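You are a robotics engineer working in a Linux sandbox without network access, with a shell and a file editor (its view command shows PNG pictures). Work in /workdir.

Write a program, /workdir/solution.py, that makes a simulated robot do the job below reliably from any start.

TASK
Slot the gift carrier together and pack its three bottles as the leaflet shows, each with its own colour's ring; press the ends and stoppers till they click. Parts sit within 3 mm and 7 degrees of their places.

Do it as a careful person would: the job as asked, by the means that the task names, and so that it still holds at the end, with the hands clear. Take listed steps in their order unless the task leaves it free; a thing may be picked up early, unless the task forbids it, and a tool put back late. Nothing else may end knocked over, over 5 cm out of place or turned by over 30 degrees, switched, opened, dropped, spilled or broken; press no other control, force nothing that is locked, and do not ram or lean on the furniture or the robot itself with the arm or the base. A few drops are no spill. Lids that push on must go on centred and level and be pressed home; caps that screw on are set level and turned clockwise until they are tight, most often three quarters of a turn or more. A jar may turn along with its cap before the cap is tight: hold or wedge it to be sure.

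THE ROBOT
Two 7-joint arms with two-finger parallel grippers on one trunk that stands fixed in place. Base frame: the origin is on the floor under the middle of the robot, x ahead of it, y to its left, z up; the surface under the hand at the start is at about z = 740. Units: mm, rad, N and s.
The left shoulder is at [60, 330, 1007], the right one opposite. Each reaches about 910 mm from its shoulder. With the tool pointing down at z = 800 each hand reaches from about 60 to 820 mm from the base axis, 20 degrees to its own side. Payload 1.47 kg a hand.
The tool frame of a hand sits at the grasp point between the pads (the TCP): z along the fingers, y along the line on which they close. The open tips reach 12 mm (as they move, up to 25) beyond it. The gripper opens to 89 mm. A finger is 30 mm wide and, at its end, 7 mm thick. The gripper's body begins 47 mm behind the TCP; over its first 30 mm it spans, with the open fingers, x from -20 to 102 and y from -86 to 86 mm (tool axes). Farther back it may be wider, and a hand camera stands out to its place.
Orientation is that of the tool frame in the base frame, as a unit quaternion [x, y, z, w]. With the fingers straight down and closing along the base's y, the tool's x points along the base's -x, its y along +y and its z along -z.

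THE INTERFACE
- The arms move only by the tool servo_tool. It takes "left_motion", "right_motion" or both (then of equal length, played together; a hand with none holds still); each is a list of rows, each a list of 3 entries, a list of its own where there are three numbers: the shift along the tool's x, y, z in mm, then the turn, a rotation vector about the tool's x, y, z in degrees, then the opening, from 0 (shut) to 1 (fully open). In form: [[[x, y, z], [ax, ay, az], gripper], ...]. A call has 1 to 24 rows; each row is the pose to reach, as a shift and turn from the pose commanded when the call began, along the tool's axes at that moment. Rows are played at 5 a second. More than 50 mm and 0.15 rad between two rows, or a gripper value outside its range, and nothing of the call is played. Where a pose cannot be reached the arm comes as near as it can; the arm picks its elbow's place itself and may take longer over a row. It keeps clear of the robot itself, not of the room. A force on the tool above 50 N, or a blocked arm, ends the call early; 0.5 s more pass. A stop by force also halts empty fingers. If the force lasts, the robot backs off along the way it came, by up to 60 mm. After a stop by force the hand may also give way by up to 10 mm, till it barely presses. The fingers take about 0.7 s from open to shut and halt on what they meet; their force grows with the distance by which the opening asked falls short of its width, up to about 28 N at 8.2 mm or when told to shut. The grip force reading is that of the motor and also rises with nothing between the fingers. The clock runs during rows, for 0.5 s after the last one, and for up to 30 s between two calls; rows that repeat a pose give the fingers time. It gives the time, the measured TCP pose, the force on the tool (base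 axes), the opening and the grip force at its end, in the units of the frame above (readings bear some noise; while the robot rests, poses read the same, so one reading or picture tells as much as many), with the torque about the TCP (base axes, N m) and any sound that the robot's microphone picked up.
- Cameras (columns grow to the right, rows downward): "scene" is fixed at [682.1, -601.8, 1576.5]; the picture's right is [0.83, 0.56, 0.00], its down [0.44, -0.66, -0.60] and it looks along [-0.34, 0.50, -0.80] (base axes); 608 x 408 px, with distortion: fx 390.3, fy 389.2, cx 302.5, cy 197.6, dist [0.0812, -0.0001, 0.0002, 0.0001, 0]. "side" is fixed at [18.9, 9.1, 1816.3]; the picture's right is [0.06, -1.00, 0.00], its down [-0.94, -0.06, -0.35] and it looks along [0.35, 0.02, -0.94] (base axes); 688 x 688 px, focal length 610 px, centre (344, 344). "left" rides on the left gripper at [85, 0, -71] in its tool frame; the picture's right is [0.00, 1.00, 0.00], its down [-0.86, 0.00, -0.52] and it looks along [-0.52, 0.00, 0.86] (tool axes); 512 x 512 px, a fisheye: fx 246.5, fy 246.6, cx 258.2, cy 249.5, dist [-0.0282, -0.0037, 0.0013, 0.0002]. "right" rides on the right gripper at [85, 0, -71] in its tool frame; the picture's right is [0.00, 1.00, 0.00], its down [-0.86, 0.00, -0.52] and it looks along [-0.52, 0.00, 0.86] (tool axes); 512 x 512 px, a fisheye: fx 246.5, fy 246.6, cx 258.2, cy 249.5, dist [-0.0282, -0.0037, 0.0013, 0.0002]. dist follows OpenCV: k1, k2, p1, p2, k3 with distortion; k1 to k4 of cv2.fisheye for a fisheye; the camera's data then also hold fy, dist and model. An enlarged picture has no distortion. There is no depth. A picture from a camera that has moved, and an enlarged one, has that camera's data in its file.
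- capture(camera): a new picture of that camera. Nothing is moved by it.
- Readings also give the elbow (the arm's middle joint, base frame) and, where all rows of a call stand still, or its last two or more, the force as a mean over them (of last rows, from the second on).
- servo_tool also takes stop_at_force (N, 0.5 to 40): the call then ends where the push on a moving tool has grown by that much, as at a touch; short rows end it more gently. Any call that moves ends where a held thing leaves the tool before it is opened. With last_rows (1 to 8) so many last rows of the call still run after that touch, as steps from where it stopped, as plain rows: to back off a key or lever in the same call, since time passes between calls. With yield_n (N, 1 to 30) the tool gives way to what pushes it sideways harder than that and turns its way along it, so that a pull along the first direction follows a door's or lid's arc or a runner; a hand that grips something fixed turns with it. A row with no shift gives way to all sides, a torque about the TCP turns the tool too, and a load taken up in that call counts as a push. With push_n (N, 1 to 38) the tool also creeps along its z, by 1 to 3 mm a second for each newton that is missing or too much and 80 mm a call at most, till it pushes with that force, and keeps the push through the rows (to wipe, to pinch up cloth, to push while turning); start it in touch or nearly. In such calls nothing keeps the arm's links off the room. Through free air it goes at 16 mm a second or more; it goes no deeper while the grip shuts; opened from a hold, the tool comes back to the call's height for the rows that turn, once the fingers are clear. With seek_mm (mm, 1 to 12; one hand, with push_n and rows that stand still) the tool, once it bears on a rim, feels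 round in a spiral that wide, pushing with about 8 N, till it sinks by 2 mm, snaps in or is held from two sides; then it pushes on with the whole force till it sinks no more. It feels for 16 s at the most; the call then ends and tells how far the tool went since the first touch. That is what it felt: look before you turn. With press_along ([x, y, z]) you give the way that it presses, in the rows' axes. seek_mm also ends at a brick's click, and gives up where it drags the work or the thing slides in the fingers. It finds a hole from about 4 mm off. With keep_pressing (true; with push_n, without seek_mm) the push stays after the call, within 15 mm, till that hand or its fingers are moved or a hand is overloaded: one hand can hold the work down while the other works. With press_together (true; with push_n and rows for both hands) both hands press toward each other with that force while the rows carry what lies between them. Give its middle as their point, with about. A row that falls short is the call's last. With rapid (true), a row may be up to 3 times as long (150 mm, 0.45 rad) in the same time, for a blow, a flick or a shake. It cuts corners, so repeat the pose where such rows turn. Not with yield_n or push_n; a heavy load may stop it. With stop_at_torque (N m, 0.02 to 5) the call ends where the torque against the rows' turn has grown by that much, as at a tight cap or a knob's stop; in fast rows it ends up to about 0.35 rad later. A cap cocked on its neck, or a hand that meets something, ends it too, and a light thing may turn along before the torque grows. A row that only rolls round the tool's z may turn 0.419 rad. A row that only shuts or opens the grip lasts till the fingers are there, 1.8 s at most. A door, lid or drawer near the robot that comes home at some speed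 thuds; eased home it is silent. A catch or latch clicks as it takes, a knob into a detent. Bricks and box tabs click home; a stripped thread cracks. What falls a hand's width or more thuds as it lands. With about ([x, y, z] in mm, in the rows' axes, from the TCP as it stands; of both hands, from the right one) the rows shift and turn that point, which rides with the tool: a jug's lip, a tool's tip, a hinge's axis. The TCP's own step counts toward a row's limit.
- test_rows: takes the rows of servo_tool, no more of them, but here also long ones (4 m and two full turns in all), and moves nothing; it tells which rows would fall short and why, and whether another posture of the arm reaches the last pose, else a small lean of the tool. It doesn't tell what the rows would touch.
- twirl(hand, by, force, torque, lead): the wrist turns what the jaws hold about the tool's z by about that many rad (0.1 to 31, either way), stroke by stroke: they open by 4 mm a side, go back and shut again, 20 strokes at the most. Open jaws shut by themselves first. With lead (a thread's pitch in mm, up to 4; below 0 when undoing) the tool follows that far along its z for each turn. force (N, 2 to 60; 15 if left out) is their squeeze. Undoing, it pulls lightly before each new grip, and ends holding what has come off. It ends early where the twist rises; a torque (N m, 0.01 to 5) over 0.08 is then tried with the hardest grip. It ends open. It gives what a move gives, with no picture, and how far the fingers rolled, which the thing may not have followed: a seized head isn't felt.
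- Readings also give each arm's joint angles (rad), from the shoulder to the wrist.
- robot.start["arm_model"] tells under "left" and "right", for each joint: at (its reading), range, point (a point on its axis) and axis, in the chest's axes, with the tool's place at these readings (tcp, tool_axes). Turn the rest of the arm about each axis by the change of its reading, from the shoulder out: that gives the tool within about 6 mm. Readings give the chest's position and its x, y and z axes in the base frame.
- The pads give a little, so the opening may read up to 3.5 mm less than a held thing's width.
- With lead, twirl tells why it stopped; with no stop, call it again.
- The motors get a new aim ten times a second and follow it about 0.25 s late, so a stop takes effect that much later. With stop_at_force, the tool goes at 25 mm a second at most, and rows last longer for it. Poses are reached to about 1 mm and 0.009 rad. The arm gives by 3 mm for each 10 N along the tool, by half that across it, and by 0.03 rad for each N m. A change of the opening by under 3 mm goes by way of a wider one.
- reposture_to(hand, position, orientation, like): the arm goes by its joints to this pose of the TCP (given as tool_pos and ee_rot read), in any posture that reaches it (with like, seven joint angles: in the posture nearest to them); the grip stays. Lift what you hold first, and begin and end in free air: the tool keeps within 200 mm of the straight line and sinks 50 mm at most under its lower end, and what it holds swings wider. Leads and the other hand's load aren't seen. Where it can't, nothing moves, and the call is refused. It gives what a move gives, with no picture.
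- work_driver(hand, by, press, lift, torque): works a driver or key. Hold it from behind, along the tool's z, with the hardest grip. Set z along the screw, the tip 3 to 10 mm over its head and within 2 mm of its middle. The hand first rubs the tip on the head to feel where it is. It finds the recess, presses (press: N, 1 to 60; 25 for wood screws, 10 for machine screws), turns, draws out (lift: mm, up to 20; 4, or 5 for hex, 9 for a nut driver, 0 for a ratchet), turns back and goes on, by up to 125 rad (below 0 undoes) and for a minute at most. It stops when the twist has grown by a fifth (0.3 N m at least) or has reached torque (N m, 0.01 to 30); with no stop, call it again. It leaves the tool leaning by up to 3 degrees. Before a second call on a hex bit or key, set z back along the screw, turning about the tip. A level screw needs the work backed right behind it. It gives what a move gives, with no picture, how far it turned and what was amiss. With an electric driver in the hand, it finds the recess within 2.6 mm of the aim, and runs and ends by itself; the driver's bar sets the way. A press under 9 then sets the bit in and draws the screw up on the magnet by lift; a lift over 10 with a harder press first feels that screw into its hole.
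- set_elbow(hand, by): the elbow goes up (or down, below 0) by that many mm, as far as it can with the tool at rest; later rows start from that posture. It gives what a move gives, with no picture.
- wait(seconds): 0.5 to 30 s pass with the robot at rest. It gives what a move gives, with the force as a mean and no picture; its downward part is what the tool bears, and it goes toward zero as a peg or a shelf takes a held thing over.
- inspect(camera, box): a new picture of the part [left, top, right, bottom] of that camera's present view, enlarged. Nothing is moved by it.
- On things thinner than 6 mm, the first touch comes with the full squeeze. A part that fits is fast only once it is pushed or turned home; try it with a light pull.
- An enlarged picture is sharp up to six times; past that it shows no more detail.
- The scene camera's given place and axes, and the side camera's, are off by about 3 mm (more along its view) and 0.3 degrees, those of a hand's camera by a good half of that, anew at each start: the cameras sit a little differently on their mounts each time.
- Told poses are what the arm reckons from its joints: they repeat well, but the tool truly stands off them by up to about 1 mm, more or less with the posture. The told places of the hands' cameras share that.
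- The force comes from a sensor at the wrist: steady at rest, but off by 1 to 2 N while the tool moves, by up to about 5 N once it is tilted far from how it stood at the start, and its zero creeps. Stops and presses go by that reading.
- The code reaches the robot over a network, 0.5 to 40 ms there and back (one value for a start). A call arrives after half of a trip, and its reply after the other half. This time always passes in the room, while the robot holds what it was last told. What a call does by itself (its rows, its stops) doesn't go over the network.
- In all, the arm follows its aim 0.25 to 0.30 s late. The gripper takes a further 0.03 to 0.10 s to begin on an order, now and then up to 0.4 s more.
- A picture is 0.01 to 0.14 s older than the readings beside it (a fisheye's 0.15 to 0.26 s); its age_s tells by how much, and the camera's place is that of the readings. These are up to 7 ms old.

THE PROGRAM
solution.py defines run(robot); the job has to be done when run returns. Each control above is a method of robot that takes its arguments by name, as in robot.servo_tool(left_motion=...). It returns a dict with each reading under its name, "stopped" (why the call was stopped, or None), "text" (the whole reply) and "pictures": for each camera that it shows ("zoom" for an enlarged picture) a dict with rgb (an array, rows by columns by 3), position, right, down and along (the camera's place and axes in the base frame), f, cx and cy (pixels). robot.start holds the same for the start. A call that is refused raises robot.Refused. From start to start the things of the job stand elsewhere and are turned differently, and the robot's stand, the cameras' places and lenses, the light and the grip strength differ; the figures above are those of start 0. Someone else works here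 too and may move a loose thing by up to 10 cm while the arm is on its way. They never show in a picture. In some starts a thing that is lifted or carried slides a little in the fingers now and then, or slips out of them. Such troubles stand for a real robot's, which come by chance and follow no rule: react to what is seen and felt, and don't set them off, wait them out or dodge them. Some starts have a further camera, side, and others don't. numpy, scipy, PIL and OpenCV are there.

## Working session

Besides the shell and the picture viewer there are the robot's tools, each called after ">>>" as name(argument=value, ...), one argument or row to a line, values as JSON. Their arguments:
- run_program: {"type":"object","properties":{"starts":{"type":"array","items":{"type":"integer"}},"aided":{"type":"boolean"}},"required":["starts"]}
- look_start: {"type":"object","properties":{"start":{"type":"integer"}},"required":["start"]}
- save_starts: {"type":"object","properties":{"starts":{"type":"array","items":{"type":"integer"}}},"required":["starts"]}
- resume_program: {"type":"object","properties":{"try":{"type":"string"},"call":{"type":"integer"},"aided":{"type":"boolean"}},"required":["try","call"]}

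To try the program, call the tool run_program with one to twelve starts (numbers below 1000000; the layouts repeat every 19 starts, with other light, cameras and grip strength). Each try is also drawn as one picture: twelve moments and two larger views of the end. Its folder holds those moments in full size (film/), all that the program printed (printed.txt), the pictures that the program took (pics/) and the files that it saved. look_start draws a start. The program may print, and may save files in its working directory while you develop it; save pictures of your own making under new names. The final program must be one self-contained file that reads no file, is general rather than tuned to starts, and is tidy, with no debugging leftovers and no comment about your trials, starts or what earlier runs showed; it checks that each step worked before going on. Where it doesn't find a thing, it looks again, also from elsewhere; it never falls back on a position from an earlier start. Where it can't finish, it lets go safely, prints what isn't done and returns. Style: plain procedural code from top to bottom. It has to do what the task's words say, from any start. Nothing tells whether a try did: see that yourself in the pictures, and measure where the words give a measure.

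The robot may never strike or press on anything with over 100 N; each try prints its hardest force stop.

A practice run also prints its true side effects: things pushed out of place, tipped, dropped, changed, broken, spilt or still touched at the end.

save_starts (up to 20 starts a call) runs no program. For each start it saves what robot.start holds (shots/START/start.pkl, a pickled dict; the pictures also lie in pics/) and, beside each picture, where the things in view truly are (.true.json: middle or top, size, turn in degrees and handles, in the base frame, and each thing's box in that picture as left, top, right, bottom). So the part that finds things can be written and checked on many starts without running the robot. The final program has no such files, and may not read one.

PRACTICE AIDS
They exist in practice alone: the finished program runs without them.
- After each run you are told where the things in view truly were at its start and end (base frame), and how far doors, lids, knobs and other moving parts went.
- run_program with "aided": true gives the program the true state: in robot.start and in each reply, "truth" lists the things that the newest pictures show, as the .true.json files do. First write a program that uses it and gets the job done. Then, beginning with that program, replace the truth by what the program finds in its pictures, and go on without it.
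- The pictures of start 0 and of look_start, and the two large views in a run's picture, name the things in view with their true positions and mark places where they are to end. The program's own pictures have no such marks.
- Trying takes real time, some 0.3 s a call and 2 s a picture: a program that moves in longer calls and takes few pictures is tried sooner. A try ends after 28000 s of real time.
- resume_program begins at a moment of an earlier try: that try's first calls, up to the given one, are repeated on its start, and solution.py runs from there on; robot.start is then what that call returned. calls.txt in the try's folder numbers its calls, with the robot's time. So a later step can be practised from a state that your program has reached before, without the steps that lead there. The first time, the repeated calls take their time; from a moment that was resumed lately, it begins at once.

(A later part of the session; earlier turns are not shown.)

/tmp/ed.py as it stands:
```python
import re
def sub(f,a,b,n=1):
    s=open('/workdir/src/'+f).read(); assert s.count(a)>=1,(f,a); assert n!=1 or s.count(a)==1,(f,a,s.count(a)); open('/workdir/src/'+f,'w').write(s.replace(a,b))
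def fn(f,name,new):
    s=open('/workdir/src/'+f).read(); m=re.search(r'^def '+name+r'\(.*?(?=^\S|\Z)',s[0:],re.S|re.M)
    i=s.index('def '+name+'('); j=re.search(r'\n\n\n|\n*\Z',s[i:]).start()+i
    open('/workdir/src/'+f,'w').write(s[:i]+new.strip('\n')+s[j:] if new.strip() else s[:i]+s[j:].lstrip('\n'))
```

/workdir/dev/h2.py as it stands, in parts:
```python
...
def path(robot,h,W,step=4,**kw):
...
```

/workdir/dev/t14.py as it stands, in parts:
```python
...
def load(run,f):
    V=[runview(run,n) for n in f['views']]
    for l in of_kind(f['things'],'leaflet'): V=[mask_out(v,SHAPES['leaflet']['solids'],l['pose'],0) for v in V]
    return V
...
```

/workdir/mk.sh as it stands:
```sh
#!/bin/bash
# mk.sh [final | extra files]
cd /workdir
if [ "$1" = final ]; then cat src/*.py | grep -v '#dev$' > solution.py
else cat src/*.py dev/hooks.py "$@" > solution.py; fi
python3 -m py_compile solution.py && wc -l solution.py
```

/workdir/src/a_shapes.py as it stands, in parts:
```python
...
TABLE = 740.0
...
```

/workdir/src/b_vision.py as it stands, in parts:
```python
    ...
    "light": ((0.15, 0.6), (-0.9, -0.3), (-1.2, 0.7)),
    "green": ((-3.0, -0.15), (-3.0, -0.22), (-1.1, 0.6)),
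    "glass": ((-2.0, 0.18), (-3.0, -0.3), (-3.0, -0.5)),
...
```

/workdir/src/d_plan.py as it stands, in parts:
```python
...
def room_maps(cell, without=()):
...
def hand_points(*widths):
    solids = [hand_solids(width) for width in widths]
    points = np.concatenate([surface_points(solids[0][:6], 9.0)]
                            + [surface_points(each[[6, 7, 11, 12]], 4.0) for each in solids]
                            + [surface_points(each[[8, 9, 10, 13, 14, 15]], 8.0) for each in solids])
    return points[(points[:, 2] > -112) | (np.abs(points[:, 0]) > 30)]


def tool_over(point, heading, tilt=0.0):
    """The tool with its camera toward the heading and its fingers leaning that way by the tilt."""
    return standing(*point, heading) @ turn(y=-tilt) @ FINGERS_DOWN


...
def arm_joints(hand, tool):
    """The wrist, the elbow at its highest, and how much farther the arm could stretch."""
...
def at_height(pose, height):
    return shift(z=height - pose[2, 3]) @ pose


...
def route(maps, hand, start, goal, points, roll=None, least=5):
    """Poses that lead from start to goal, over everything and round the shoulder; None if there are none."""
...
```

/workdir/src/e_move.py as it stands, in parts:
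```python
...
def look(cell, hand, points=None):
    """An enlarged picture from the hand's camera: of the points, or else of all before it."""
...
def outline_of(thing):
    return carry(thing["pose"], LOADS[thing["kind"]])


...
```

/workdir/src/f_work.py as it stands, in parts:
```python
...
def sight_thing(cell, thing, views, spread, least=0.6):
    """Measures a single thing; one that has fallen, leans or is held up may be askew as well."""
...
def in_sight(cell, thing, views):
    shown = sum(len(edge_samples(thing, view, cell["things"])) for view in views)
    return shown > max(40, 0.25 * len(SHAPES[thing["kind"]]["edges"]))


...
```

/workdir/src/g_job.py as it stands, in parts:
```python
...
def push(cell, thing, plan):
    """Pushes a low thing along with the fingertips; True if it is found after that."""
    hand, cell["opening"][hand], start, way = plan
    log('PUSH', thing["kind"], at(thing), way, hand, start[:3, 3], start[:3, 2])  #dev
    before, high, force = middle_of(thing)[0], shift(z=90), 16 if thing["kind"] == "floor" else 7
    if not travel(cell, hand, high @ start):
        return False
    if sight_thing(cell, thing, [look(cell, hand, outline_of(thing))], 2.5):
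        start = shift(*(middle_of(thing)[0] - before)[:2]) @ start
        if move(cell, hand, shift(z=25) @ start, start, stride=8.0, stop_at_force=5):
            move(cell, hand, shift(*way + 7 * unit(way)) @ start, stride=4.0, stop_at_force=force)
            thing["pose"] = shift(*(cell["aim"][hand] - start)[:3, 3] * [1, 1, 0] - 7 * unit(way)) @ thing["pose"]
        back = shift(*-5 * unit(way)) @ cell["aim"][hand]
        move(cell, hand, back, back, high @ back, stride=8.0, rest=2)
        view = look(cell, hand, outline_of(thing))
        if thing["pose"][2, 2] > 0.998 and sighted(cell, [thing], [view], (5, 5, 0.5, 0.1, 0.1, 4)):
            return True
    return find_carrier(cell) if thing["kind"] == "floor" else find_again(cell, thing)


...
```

```bash
cd /workdir && grep -n -B6 -A3 "NO ROUTE" runs/043_start159/log.txt | cut -c1-220 | head -50; sed -n 83,165p src/d_plan.py; sed -n 205,275p src/d_plan.py
```

```text
220-    . 402 r n15 [ 340.4 -450.1 1130. ] lag [ 0.4  0.1  0.  -0.1  0.  -0.1] F [-0.2  0.2  0. ] w 88.8 g 0.0
221-    . 406 l n14 [ 621.9  104.1 1105.1] lag [ 0.4  0.3  0.3 -0.   0.2  0.1] F [-0.9 -0.1  1.2] w 88.8 g 0.1
222-    . 410 l n14 [ 339.6  410.2 1130.2] lag [-0.4 -0.2 -0.2 -0.2  0.1  0.1] F [-0.8 -0.1  0.1] w 88.8 g 0.1
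223-    . 413 r n16 [ 621.6  -75.1 1106.4] lag [ 0.8 -0.5 -0.9  0.1  0.1 -0.1] F [-0.3 -0.2 -0.6] w 88.8 g 0.0
224-  CARRIER [0.77 0.76 0.42 0.54 0.21 0.15 0.12] (627.7,14.7,740.7,89.6)
225-STEP green peg [106.6   0. ] right tilt 27 at [ 9.  0. 30.] turn 90 open 29.0 drop 11.5 cost 16.6 645
226:   NO ROUTE right [719.97   3.91 815.91]
227-STEP green peg [106.6   0. ] left tilt -27 at [-9.  0. 30.] turn 195 open 21.0 drop 11.5 cost 17.9 648
228-    . 426 r n16 [ 339.9 -450.5 1129.8] lag [-0.1  0.5  0.2  0.2  0.1 -0.1] F [ 0.  -0.2 -0.2] w 28.3 g 0.2
229-    . 432 l n24 [ 599.  -128.5 1005.3] lag [ 0.2 -0.1  2.1  0.   0.1 -0. ] F [-1.3  0.2  0.9] w 20.4 g 0.1
--
265-    . 481 r n7 force=20 [720.5   2.7 820.5] lag [-0.6  0.3 -0.3 -0.1  0.1  0.1] F [-0.2  0.1 -0.1] w 12.7 g 28.0
266-    . 483 r n1 [720.1   3.1 849.2] lag [-0.4 -0.1  0.1 -0.   0.2 -0. ] F [-0.1 -0.2  0. ] w 12.7 g 28.3
267-    . 487 r n4 [720.8   3.3 935.6] lag [-0.6  1.   0.  -0.4 -0.2 -0.3] F [ 0.1 -0.2  0. ] w 30.0 g 0.0
268-    . 489 r n4 [720.9   3.3 936.8] lag [ 0.1  0.8 -1.  -0.3 -0.1 -0.2] F [ 0.   0.  -0.2] w 0.0 g 22.3
269-DROPPED peg 4 [721.   3. 937.]
270-    . 491 r n6 force=10 [720.4   3.5 975.3] lag [-0.4  0.1  0.6 -0.2 -0.1 -0.2] F [-0.1 -0.2 -0.3] w 0.0 g 22.3
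271:   NO ROUTE right [ 340. -450. 1130.]
272:   NO ROUTE right [ 340. -450. 1130.]
273-    . 496 l n14 [ 622.   104.3 1105.3] lag [ 0.4 -0.1  0.1  0.1 -0.1  0. ] F [-0.7 -0.4  1.2] w 88.3 g 0.0
274-    . 500 l n14 [ 339.8  410.3 1130.5] lag [-0.2 -0.3 -0.5 -0.2  0.   0.1] F [-0.7 -0.2  0.6] w 88.3 g 0.1
275:   NO ROUTE right [ 621.61  -75.77 1105.19]
276-  CARRIER [0.85 0.85 0.5  0.59 0.27 0.28 0.28] (627.6,14.9,740.3,89.7)
277:   NO ROUTE right [ 340. -450. 1130.]
278-    . 507 l n17 [ 747.9   78.3 1106.1] lag [ 3.  -7.6  0.8  0.6  0.1 -0.3] F [-1.7  9.7  2.9] w 85.7 g 0.0
279-    . 511 l n17 [ 339.8  409.  1129.7] lag [-0.2  1.   0.3 -0.1 -0.1  0.2] F [-0.6 -0.2  0.1] w 88.3 g 0.1
280:   NO ROUTE right [ 538.81  -54.58 1105.19]
281-   see v63 stopper 1 met 0.62 share 0.73 (740.4,-121.1,739.3) [ 0.1 -0.8 -0.1 -0.   0.   0. ] 
282-   see v63 peg 1 met 0.70 share 0.95 (722.7,8.1,738.7) [ 2.3 -2.5 -2.1 -0.  -0.  -0. ] err [-0.3 -1.9 -1.8]
283-  find green peg ['3.67', '2.18F', '2.04F', '1.99F'] ['(723.0,8.4,740.0)']
284-FOUND peg ['(723.0,8.4,740.0)err [ 0.  -1.6 -0.5]'] truth [([628.0, 124.0, 943.0], 115.0, 0), ([723.0, 10.0, 757.0], -56.0, 0)]
285:   NO ROUTE right [ 340. -450. 1130.]
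286:   NO ROUTE right [ 340. -450. 1130.]
287-    . 518 l n14 [ 621.4  103.8 1104.7] lag [-0.3  1.1  0.4 -0.1 -0.1 -0. ] F [-0.7 -0.4  1.1] w 88.3 g 0.0
288-    . 521 l n14 [ 339.6  408.9 1129.7] lag [-0.4  1.1  0.3  0.1  0.1  0.3] F [-0.8 -0.4  0.2] w 88.3 g 0.0
289:   NO ROUTE right [ 621.45  -75.07 1105.19]
290-  CARRIER [0.88 0.87 0.5  0.27 0.27 0.14 0.16] (627.8,14.3,740.4,89.6)
291-STEP green peg [-106.6    0. ] right tilt 14 at [ 7.  0. 26.] turn 0 open 29.0 drop 11.5 cost 16.9 778
292:   NO ROUTE right [723.79   8.35 815.14]
293-STEP green peg [-106.6    0. ] right tilt 14 at [ 7.  0. 26.] turn 0 open 29.0 drop 11.5 cost 16.9 781
294:   NO ROUTE right [723.79   8.35 815.14]
295-STEP green peg [-106.6    0. ] right tilt 38 at [ 8.  0. 32.] turn 90 open 29.0 drop 9.0 cost 18.1 784
296:   NO ROUTE right [723.03   0.88 813.58]
297-STEP green peg [-106.6    0. ] right tilt 38 at [ 8.  0. 32.] turn 90 open 29.0 drop 9.0 cost 18.1 787
298:   NO ROUTE right [723.03   0.88 813.58]
299-STEP green peg [-106.6    0. ] right tilt 14 at [ 7.  0. 26.] turn 0 open 29.0 drop 11.5 cost 19.9 790
300:   NO ROUTE right [723.79   8.35 815.14]
301-STEP green peg [-106.6    0. ] right tilt 50 at [ 6.  0. 34.] turn 90 open 29.0 drop 9.0 cost 20.2 793
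302:   NO ROUTE right [723.03  -4.33 811.16]
303-STEP green peg [-106.6    0. ] right tilt 50 at [ 6.  0. 34.] turn 90 open 29.0 drop 9.0 cost 20.2 796
def height_needed(maps, hand, tool, points):
    """How high the tool must be to pass here, with these points that ride with it."""
    points = np.concatenate([carry(tool, points), arm_points(hand, tool)])
    return tool[2, 3] + (maps[-1][map_cells(points)] + 14 - points[:, 2]).max()


def at_height(pose, height):
    return shift(z=height - pose[2, 3]) @ pose


def station_cost(maps, hand, tool, points):
    """How awkward it is to hold the tool there; infinite where it cannot be."""
    wrist, elbow, spare = arm_joints(hand, tool)
    roll = abs(wrap(yaw_of(tool) - bearing_from(hand, tool[:3, 3] - 247 * tool[:3, 2])))
    if spare < 14 or roll > 152:
        return np.inf
    room, arm_room = clearance(maps, carry(tool, points)), clearance(maps, arm_points(hand, tool))
    if room < 2 or arm_room < 6:
        return np.inf
    bend = np.degrees(np.arccos(unit(wrist - elbow) @ tool[:3, 2]))
    crossing = max(0.0, -OUTWARD[hand] * tool[1, 3]) / 250
    return 10 / room + 30 / arm_room + 40 / spare + (roll / 150) ** 4 + max(0.0, 28 - bend) / 8 + crossing


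def route(maps, hand, start, goal, points, roll=None, least=5):
    """Poses that lead from start to goal, over everything and round the shoulder; None if there are none."""
    ends = []
    for pose in (start, goal):
        bearing = bearing_from(hand, pose[:3, 3])
        ends.append(np.r_[bearing, np.linalg.norm((pose[:3, 3] - SHOULDER[hand])[:2]), pose[2, 3],
                          wrap(yaw_of(pose) - bearing), untwist(turn(z=-yaw_of(pose)) @ pose @ FINGERS_DOWN)[3:]])
    if roll is not None:
        ends[0][3] = roll + wrap(ends[0][3] - roll)
    change = ends[1] - ends[0]
    best = np.inf, None
    for pull, lateness in product((0, 70, -70, 150, -150, 250), (1, 3, 1 / 3)):
        length = np.linalg.norm((goal - start)[:2, 3]) * 1.2 + 3 * abs(pull) + 4 * np.abs(change[3:]).max()
        poses = []
        for part in np.linspace(0, 1, int(length / 16) + 2):
            bearing, radius, height = ends[0][:3] + part * change[:3]
            turned = 1 - (1 - part) ** (1 / lateness) if lateness < 1 else part ** lateness
            radius -= pull * min(1.0, 4 * part, 4 * (1 - part))
            heading, *lean = ends[0][3:] + turned * change[3:]
            poses.append(standing(*SHOULDER[hand][:2], height, bearing) @ standing(radius, 0, 0, heading)
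                         @ turn(*lean) @ FINGERS_DOWN)
        needs = np.array([max(pose[2, 3], height_needed(maps, hand, pose, points)) for pose in poses])
        needs = np.maximum(needs, np.maximum(np.r_[needs[1:], 0], np.r_[0, needs[:-1]]))
        needs = np.minimum(np.maximum.accumulate(needs), np.maximum.accumulate(needs[::-1])[::-1])
        lowest = max(pose[2, 3] - carry(pose, points)[:, 2].min() for pose in (start, goal))
        for cruise in (CRUISE + lowest, CRUISE + lowest - 70, 0):
            raised = [at_height(pose, max(height, cruise)) for pose, height in zip(poses, needs)]
            spare = min(arm_joints(hand, pose)[2] for pose in raised)
            if spare > 20:
                break
        cost = 60 / spare + needs.max() / 200 + abs(pull) / 150 + 0.3 * (lateness != 1)
        if spare > least and cost < best[0]:
            best = cost, raised
        if spare > 40 and needs.max() < 1200:
            break
    return best[1]


# ---------------------------------------------------------------- grips and places
# A hold says how a thing sits in the fingers. A plan is a hold with a hand and its ways to pick and to put.

# For each kind: its width, the heights of the fingertips on it, and the places along it.
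GRIPS = {"end": (9.0, [174.0], [0]), "side": (6.0, [24.0], [-23, -3]), "divider": (6.0, [24.0], [0]),
         "bottle": (26.0, [131.0], [0]), "ring": (46.0, [2.0, 7.5], [0]), "stopper": (27.5, [13.5], [0]),
         "peg": (13.0, [23.0], [0]), "bar": (16.0, [2.0, 7.0], [0, -45, 45, -90, 90])}
# For each kind as it lies fallen: its width, the hand's heading, the fingertips' heights and their places.
FALLEN_GRIPS = {"end": (44.0, 90, [1.5, 3.5], [(0, -13), (0, 10), (0, -30)]),
                "side": (50.0, 0, [1.3, 2.8], [(60, 0), (-60, 0)]),
                "divider": (52.0, 0, [1.3, 2.8], [(36, 0), (-36, 0)]),
                "bar": (12.0, 0, [6.0, 9.0], [(0, 0), (50, 0), (-50, 0), (100, 0), (-100, 0)]),
                "bottle": (54.0, 90, [13.0], [(0, 0), (0, 20)]),
                "stopper": (17.6, 90, [6.0], [(0, 25.5)]), "peg": (6.0, 90, [2.0], [(0, 27)])}
# Further places on a fallen plate: good for moving it, but they leave no room for the other hand.
MOVING_SPOTS = {"end": [(0, -60), (0, -85)], "side": [(0, 0), (30, 0), (-30, 0), (88, 0), (-88, 0)],
                "divider": [(0, 0), (16, 0), (-16, 0)]}
TILTS = {0: 0.0, 14: 2.0, 27: 4.0, 38: 7.0, 50: 11.0, -14: 3.0, -27: 6.0}
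# How far the bar's middle sticks out when its tip is clear of the carrier, and when the grip is changed.
BAR_CLEAR, BAR_HALFWAY = 234.0, 124.0

def rise_cost(maps, hand, tool, points):
    spare = arm_joints(hand, at_height(tool, max(tool[2, 3] + 40, height_needed(maps, hand, tool, points))))[2]
    return 15 / spare if spare > 8 else np.inf


def cheapest(options):
    return min(options, key=lambda option: option[0], default=(np.inf, None))


def best_pick(maps, hand, thing, hold):
    width, options = hold["width"], []
    load = hand_points(width) if thing["state"] == "shown" else loaded_points(hold)
    for angle in hold["turns"]:
        tool = thing["pose"] @ turn(z=angle) @ hold["grip"]
        for gap, extra in ((16.0, 0.0), (8.0, 1.5)):
            cost = station_cost(maps, hand, tool, hand_points(width + gap, width)) + extra
            if cost < np.inf:
                options.append((cost + rise_cost(maps, hand, tool, load), {"turn": angle, "opening": width + gap}))
    return cheapest(options)


def sliding_cost(maps, hand, home, start, stop, grip, fingers):
    """How awkward it is to slide the bar along through the ends, between two distances from its home."""
    return max(station_cost(maps, hand, home @ shift(out) @ grip, fingers) for out in np.linspace(start, stop, 5))


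def best_place(maps, hand, hold, place):
    """A place holds the thing's pose there, the gate's offset from that, and heights to let go at."""
    grip, fingers, load, options = hold["grip"], hand_points(hold["width"] + 7), loaded_points(hold), []
    for angle in hold["turns"]:
        seat = place["pose"] @ turn(z=angle)
        gate = shift(*(place["pose"][:3, :3] @ place["gate"])) @ seat
        for tail in place.get("tails", []):
            gate = seat @ shift(BAR_CLEAR * tail)
            cost = sliding_cost(maps, hand, seat, BAR_CLEAR * tail, BAR_HALFWAY * tail, grip, fingers)
            if cost < np.inf and clearance(maps, carry(gate, LOADS["bar"])) >= 6:
                options.append((cost + rise_cost(maps, hand, gate @ grip, load), {"seat": seat, "gate": gate}))
        for drop in place["drops"]:
            cost = station_cost(maps, hand, shift(z=drop) @ seat @ grip, fingers) + (drop - place["drops"][0]) / 10
            if cost < np.inf:
                cost += rise_cost(maps, hand, gate @ grip, load) + place.get("shun", np.zeros(3)) @ (seat @ grip)[:3, 0]
                options.append((cost, {"seat": seat, "gate": gate, "drop": drop}))
    return cheapest(options)


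def plan_move(cell, thing, place, helper=None):
    """The least awkward way to take the thing to the place, or None. A helper is a hand that holds it up."""
    if fallen(thing) and not fallen(place):
        leaning = lying_plate(thing) and thing["pose"][2, 1] < 0.985
        return None if leaning or "tails" in place else plan_handover(cell, thing, place)
    maps, options = room_maps(cell, [thing]), []
    pick_maps = room_maps(dict(cell, things=cell["things"] + [helper]), [thing]) if helper else maps
    place_maps = room_maps(cell, [thing] + place["beside"]) if place.get("beside") else maps
    hands = [hand for hand in HANDS if not helper or hand != helper["hand"]]
    for hold, hand in product(holds_for(thing["kind"], fallen(thing), place.get("alongs")), hands):
        if any(option["cost"] < hold["cost"] + 3.5 for option in options):
            continue
        cost, take = best_pick(pick_maps, hand, thing, hold)
        if cost < np.inf:
            more, put = best_place(place_maps, hand, hold, place)
            failures = sum(plan["hand"] == hand and np.allclose(plan["grip"], hold["grip"]) for plan in cell["tried"])
            cost += hold["cost"] + more + 3 * max(0, failures - 1)
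            if cost < np.inf:
                options.append(dict(hold, **take, **put, cost=cost, hand=hand))
    for plan in sorted(options, key=lambda option: option["cost"])[:8]:
        start = shift(z=30) @ thing["pose"] @ turn(z=plan["turn"]) @ plan["grip"]
        if route(maps, plan["hand"], start, plan["gate"] @ plan["grip"], loaded_points(plan), least=11):
            return plan
    return None
```

```bash
cd /workdir && python3 - <<'EOF'
import sys; sys.path.insert(0,'dev')
from ed import *
sub('b_vision.py','"green": ((-3.0, -0.15), (-3.0, -0.22), (-1.1, 0.6))','"green": ((-3.0, -0.19), (-3.0, -0.19), (-1.75, 0.6))')
sub('g_job.py','''    if sight_thing(cell, thing, [look(cell, hand, outline_of(thing))], 2.5):
        start = shift''','''    views = [look(cell, hand, outline_of(thing))]
    if not in_sight(cell, thing, views) or sight_thing(cell, thing, views, 2.5):
        start = shift''')
EOF
sed -n 1,82p src/d_plan.py; sed -n 226,268p runs/043_start159/log.txt | cut -c1-200; cat dev/t48.py
```

```text
# ---------------------------------------------------------------- room to move
# The room is a map of heights. Copy n of it has everything grown by n cells.

MAP_CORNER, MAP_SIZE = np.array([-200.0, -1000.0]), (750, 1000)
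SKINS = {kind: surface_points(shape["solids"], 1.4) for kind, shape in SHAPES.items()}
LOADS = {kind: surface_points(shape["solids"], 12.0) for kind, shape in SHAPES.items()}
CRUISE = 915.0
FINGERS_DOWN = np.diag([1.0, -1.0, -1.0, 1.0])


def map_cells(points):
    return tuple(np.clip(np.round((points[..., :2] - MAP_CORNER) / GRID).astype(int), 0, np.array(MAP_SIZE) - 1).T)


def room_maps(cell, without=()):
    heights = np.full(MAP_SIZE, cell["unseen"], np.float32)
    for thing in cell["things"]:
        if thing["state"] != "held" and not any(thing is other for other in without):
            points = carry(thing["pose"], SKINS[thing["kind"]])
            np.maximum.at(heights, map_cells(points), points[:, 2].astype(np.float32))
    back, left = map_cells(cell["table"][[1, 3]])
    heights[back:], heights[:, left:] = 3000, 3000
    for shoulder in SHOULDER.values():
        cv2.circle(heights, [int(index) for index in map_cells(shoulder)[::-1]], int(95 / GRID), 1150, -1)
    maps = [heights]
    for level in range(12):
        grown = cv2.dilate(maps[-1], cv2.getStructuringElement((cv2.MORPH_RECT, cv2.MORPH_CROSS)[level % 2], (3, 3)))
        maps.append(grown + np.float32(GRID / 4) * (grown > TRAY_FLOOR + 2))
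    return np.array(maps)


def clearance(maps, points):
    rows, columns = map_cells(points)
    return GRID * ((points[:, 2] > maps[:, rows, columns]).all(1).sum() - 1)


@lru_cache(None)
def hand_points(*widths):
    solids = [hand_solids(width) for width in widths]
    points = np.concatenate([surface_points(solids[0][:6], 9.0)]
                            + [surface_points(each[[6, 7, 11, 12]], 4.0) for each in solids]
                            + [surface_points(each[[8, 9, 10, 13, 14, 15]], 8.0) for each in solids])
    return points[(points[:, 2] > -112) | (np.abs(points[:, 0]) > 30)]


def tool_over(point, heading, tilt=0.0):
    """The tool with its camera toward the heading and its fingers leaning that way by the tilt."""
    return standing(*point, heading) @ turn(y=-tilt) @ FINGERS_DOWN


def bearing_from(hand, point):
    return np.degrees(np.arctan2(*(point[:2] - SHOULDER[hand][:2])[::-1]))


def arm_joints(hand, tool):
    """The wrist, the elbow at its highest, and how much farther the arm could stretch."""
    shoulder, fingers = SHOULDER[hand], tool[:3, 2]
    flange = tool[:3, 3] - 247 * fingers
    outward = (flange - shoulder) * [1, 1, 0]
    wrist = flange - 76 * unit(outward - outward @ fingers * fingers)
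    span, line = np.linalg.norm(wrist - shoulder), unit(wrist - shoulder)
    along = (297.7 ** 2 - 351.2 ** 2 + span ** 2) / (2 * span)
    elbow = shoulder + along * line + np.sqrt(max(297.7 ** 2 - along ** 2, 0)) * unit(UP - line[2] * line)
    folded = min((wrist - shoulder) @ unit(outward) - 110, span - 120,
                 np.linalg.norm((flange - shoulder * [1, -1, 1])[:2]) - 270)
    return wrist, elbow, min(649 - span, folded)


def arm_points(hand, tool):
    wrist, elbow, _ = arm_joints(hand, tool)
    angles = np.arange(12) * np.pi / 6
    sleeve = [(42 * np.cos(angle), 42 * np.sin(angle), z) for z in (-150, -200, -250) for angle in angles]
    outer = unit(np.cross(UP, wrist - SHOULDER[hand])) * OUTWARD[hand]
    parts, asides = np.meshgrid(np.linspace(0, 0.8, 10), [-55, -20, 20, 55, 90, 120])
    drops = np.where(np.abs(asides) < 30, 55, 35)
    forearm = wrist + parts[..., None] * (elbow - wrist) + asides[..., None] * outer - drops[..., None] * UP
    points = np.concatenate([carry(tool, sleeve), forearm.reshape(-1, 3)])
    return points[np.linalg.norm((points - SHOULDER[hand])[:, :2], axis=1) > 130]


   NO ROUTE right [719.97   3.91 815.91]
STEP green peg [106.6   0. ] left tilt -27 at [-9.  0. 30.] turn 195 open 21.0 drop 11.5 cost 17.9 648
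    . 426 r n16 [ 339.9 -450.5 1129.8] lag [-0.1  0.5  0.2  0.2  0.1 -0.1] F [ 0.  -0.2 -0.2] w 28.3 g 0.2
    . 432 l n24 [ 599.  -128.5 1005.3] lag [ 0.2 -0.1  2.1  0.   0.1 -0. ] F [-1.3  0.2  0.9] w 20.4 g 0.1
    . 433 l n2 [ 598.6 -128.  1006.6] lag [-0.1  0.4  0.8  0.   0.1 -0.1] F [-0.9  0.   1.1] w 20.4 g 0.0
   see v53 peg 1 met 0.96 share 0.92 (599.9,-128.0,739.9) [-0.7 -0.  -0.2  0.  -0.   0. ] err [-1.1 -1.  -0.6]
    . 436 l n10 [ 598.  -128.4  813.8] lag [ 0.   0.   1.1 -0.1  0.2 -0.1] F [-1.   0.2  1.1] w 20.4 g 0.0
   see v54 peg 1 met 0.96 share 0.86 (599.9,-127.8,739.7) [ 0.1  0.1 -0.2  0.   0.   0. ] err [-1.1 -0.8 -0.8]
    . 438 l n4 force=7 [ 597.5 -127.7  790.9] lag [ 0.2  0.7  0.6 -0.1  0.2 -0.1] F [-1.  0.  1.] w 20.4 g 0.0
    . 439 l n4 [ 597.5 -127.7  791.1] lag [ 0.1  0.7  0.4 -0.1  0.2 -0.1] F [-1.   0.   1.2] w 13.2 g 28.0
    . 441 l n7 force=20 [ 597.6 -128.1  818.7] lag [ 0.3  0.1  0.6 -0.1  0.1 -0.1] F [-0.8  0.4  1. ] w 13.2 g 28.0
    . 447 l n24 [ 498.    79.2 1024.2] lag [ 0.2 -0.5 -0.3  0.   0.1 -0. ] F [-1.6  0.5 -0.3] w 13.2 g 27.5
    . 452 l n19 [ 628.3  131.6 1031.5] lag [-0.1 -0.3 -0.4 -0.1 -0.2  0.1] F [-0.3 -1.1  0. ] w 13.2 g 27.5
   see v56 floor 4 met 0.96 share 1.00 (627.5,13.6,740.1,89.6) [-1.   0.1 -0.2  0.  -0.  -0.1] err [ 0.6 -1.4  0.1]
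    . 453 l n2 [ 628.3  131.1 1022.5] lag [ 0.6 -0.3 -0.2 -0.  -0.1  0.1] F [-0.3 -1.1  0.1] w 13.2 g 27.9
    . 455 l n7 force=6 [ 628.5  125.9 1001.2] lag [-0.1  0.2 -0.6 -0.2 -0.2  0. ] F [-0.2 -1.1  0.3] w 13.2 g 28.0
   see v57 floor 4 met 0.98 share 0.89 (627.9,13.5,739.6,89.7) [-0.1 -0.4 -0.4  0.   0.   0.1] err [ 0.9 -1.5 -0.4]
   see v57 bar 1 met 1.01 share 0.81 (627.8,16.9,931.7,89.6) [ 0.  -0.1 -0.   0.  -0.  -0. ] err [ 0.8 -1.1 -0.3]
   held v57 peg [0.97 0.9  0.87 0.4  0.86] [-0.1 -0.1 -0.   0.1  0.  -0. ] err [ 0.4 -0.5 -0.6] tilt 2
    . 456 l n2 [628.5 125.9 995.3] lag [ 0.3 -0.1  0.6 -0.1 -0.1  0.1] F [-0.5 -0.9  0. ] w 13.2 g 27.8
    . 457 l n5 force=4.0 [629.  125.9 988. ] lag [-0.1  0.4 -0.2  0.   0.   0. ] F [-0.3 -1.   0.2] w 13.2 g 27.4
   feel [0. 0.] [-0.02 -0.4   4.93]
    . 458 l n2 force=4.0 [629.1 126.  988.2] lag [ 0.1  0.5 -0.   0.   0.   0. ] F [-0.4 -1.1  0.3] w 13.2 g 27.6
   home? 11.3 False
    . 460 l n4 [629.1 125.9 988.2] lag [0.  0.5 0.  0.  0.  0. ] F [-0.3 -1.1  0.2] w 19.9 g 0.0
    . 461 l n3 [ 629.   133.5 1010.1] lag [-0.5  0.2 -0.1 -0.1 -0.1  0. ] F [-0.4 -1.3  0.1] w 19.9 g 0.1
    . 463 l n4 [ 628.7  133.5 1049.9] lag [-0.3 -0.2  0.1  0.2  0.2 -0.1] F [-0.5 -1.3  0.1] w 19.9 g 0.1
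   CHECK True
   see v58 floor 5 met 0.93 share 1.00 (627.8,14.2,739.7,89.6) [ 0.7  0.1 -0.1  0.   0.  -0. ] err [ 0.8 -0.8 -0.3]
   see v58 peg 1 met 0.97 share 0.75 (628.4,124.0,925.8) [-0.2  0.   0.1 -0.  -0.  -0. ] err [ 0.4  0.  -0.7]
STEP green peg [-106.6    0. ] right tilt 27 at [ 9.  0. 30.] turn 90 open 29.0 drop 11.5 cost 12.9 699
    . 467 l n16 [ 340.   410.1 1131.1] lag [ 0.  -0.1 -1.1  0.2  0.1  0. ] F [-0.8 -0.2  0.4] w 19.9 g 0.1
   elbow left 36 [-67.0, 348.8, 1275.0]
    . 474 r n21 [720.1   3.8 933.1] lag [-0.   0.1 -0.2 -0.1 -0.3 -0. ] F [-0.4  0.   0.1] w 28.3 g 0.0
   see v59 peg 1 met 0.82 share 0.93 (721.1,5.7,740.9) [ 1.1 -0.6 -0.2 -0.   0.  -0. ] err [ 1.1 -0.3  0.4]
    . 476 r n7 [721.3   3.2 815.4] lag [-0.2  0.2  0.3 -0.  -0.2  0.2] F [ 0.1 -0.1 -0.4] w 28.3 g 0.0
   see v60 peg 1 met 0.79 share 0.86 (720.2,5.8,740.8) [-0.9  0.1 -0.1  0.  -0.  -0. ] err [ 0.2 -0.2  0.3]
    . 478 r n5 force=7 [720.5   3.4 792.4] lag [-0.   0.3  0.2 -0.   0.2 -0. ] F [-0.1 -0.1  0.1] w 28.3 g 0.0
    . 480 r n4 [720.5   3.5 792.5] lag [ 0.1  0.3  0.1 -0.   0.2 -0. ] F [-0.2 -0.3  0. ] w 12.7 g 27.7
    . 481 r n7 force=20 [720.5   2.7 820.5] lag [-0.6  0.3 -0.3 -0.1  0.1  0.1] F [-0.2  0.1 -0.1] w 12.7 g 28.0
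    . 483 r n1 [720.1   3.1 849.2] lag [-0.4 -0.1  0.1 -0.   0.2 -0. ] F [-0.1 -0.2  0. ] w 12.7 g 28.3
    . 487 r n4 [720.8   3.3 935.6] lag [-0.6  1.   0.  -0.4 -0.2 -0.3] F [ 0.1 -0.2  0. ] w 30.0 g 0.0
    . 489 r n4 [720.9   3.3 936.8] lag [ 0.1  0.8 -1.  -0.3 -0.1 -0.2] F [ 0.   0.  -0.2] w 0.0 g 22.3
import sys; sys.path.insert(0,'/workdir/dev')
from t14 import *
def at(t): return f"{middle_of(t)[0].round()} yaw {yaw_of(t['pose']):.0f} lean {np.degrees(np.arccos(t['pose'][2,2])):.0f}"
for a in sys.argv[1:]:
    r,i=a.split(':'); f=pickle.load(open(f'/workdir/runs/{r}/finds.pkl','rb'))[int(i)]; k=f['kind']
    V=screened([runview(r,n) for n in f['views']],f['things'],True); dv.at=at
    t=find_kind(V,k,f['colour'],f['area'],f['things'],1,True,0)[0]
    c=dict(things=f['things']+[t],table=f['area']-[4,-80,10,-10],unseen=TABLE,tried=[]); c["pushed to"]=[]; print(a,at(t))
    for n in range(4):
        t0=time.time()
        if can_take(c,t): print('  can take'); break
        p=plan_freeing(c,t); print('  ',p and (p[0],p[2][:3,3].round(),p[2][:3,2],p[3]),round(time.time()-t0))
        if not p: break
        t['pose']=lying_after(room_maps(c,[t]),t,p[3])['pose']
```

```bash
cd /workdir && python3 - <<'EOF'
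import sys; sys.path.insert(0,'dev')
from ed import *
sub('d_plan.py','def route(maps, hand, start, goal, points, roll=None, least=5):','def route(maps, hand, start, goal, points, roll=None, least=-10):')
sub('d_plan.py','''        cost = 60 / spare + needs.max() / 200 + abs(pull) / 150 + 0.3 * (lateness != 1)''','''        cost = 60 / max(spare, 5) + max(0, 5 - spare) + needs.max() / 200 + abs(pull) / 150 + 0.3 * (lateness != 1)''')
EOF
grep -n "route(" src/*.py; sed -n 166,176p src/e_move.py
cat > dev/t55.py <<'EOF'
import sys; sys.path.insert(0,'/workdir/dev')
from dv import *
V=pickle.load(open('runs/043_start159/views.pkl','rb'))
c=dict(things=V[60]['things'],table=np.array([200,900,-750,625.]),unseen=TABLE)
maps=room_maps(c); s=at_height(V[60]['tool'],975.3); print(arm_joints('right',s)[2])
for a,b in ((s,tool_over((340,-450,1130),0)),(tool_over((621.6,-75,1106),0,15),V[60]['tool'])):
  for least in (5,-10):
    r=route(maps,'right',a,b,hand_points(0.,0.)[::2],None,least)
    print(least, r and (min(arm_joints('right',p)[2] for p in r), np.array([p[:3,3] for p in r[::4]]).round()))
EOF
python3 dev/t55.py
```

```text
src/d_plan.py:107:def route(maps, hand, start, goal, points, roll=None, least=-10):
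src/d_plan.py:271:        if route(maps, plan["hand"], start, plan["gate"] @ plan["grip"], loaded_points(plan), least=11):
src/e_move.py:100:        poses = route(maps, hand, cell["aim"][hand], goal, riding_points(cell, hand), roll)

def look_down_at(cell, x, y, heading=0.0):
    hand = "left" if y > 0 else "right"
    camera = tool_over((0, 0, 0), heading, 31)
    goal = shift(*(np.array([max(x, 420), y, 1210]) - carry(camera, MOUNT[:3, 3]))) @ camera
    while arm_joints(hand, goal)[2] < 30 and goal[0, 3] > 440:
        goal = shift(-15, 0.02 * (SHOULDER[hand][1] - y)) @ goal
    cell["opening"][hand] = WIDEST
    return [look(cell, hand)] if travel(cell, hand, goal) else []


1.645071253087167
5 None
-10 (np.float64(0.8622809267815228), array([[ 721.,    3.,  978.],
       [ 712.,  -52.,  989.],
       [ 698., -104., 1001.],
       [ 681., -154., 1012.],
       [ 660., -200., 1023.],
       [ 635., -243., 1034.],
       [ 608., -283., 1046.],
       [ 578., -318., 1057.],
       [ 547., -350., 1068.],
       [ 513., -377., 1079.],
       [ 478., -400., 1091.],
       [ 441., -420., 1102.],
       [ 405., -434., 1113.],
       [ 368., -445., 1124.]]))
5 (np.float64(16.028012967052177), array([[ 622.,  -75., 1106.],
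       [ 634.,  -66., 1079.],
       [ 647.,  -56., 1042.],
       [ 660.,  -47., 1007.],
       [ 672.,  -37.,  992.],
       [ 685.,  -27.,  966.],
       [ 697.,  -17.,  956.],
       [ 709.,   -7.,  942.],
       [ 721.,    3.,  913.]]))
-10 (np.float64(16.028012967052177), array([[ 622.,  -75., 1106.],
       [ 634.,  -66., 1079.],
       [ 647.,  -56., 1042.],
       [ 660.,  -47., 1007.],
       [ 672.,  -37.,  992.],
       [ 685.,  -27.,  966.],
       [ 697.,  -17.,  956.],
       [ 709.,   -7.,  942.],
       [ 721.,    3.,  913.]]))
```

```bash
cd /workdir && ./mk.sh final && python3 dev/lint.py; awk 'length>120' solution.py | head; grep -n "log(\|shot(\|#dev\|truth" solution.py | grep -v "np.log(" | head; cp -r src dev/keep/src_044
```

```text
2389 solution.py
unused top []
move unused set() missing {'stride', 'rest'} shadows set()
341:# A colour is a range of log(red / green), log(blue / green) and log brightness, each
```

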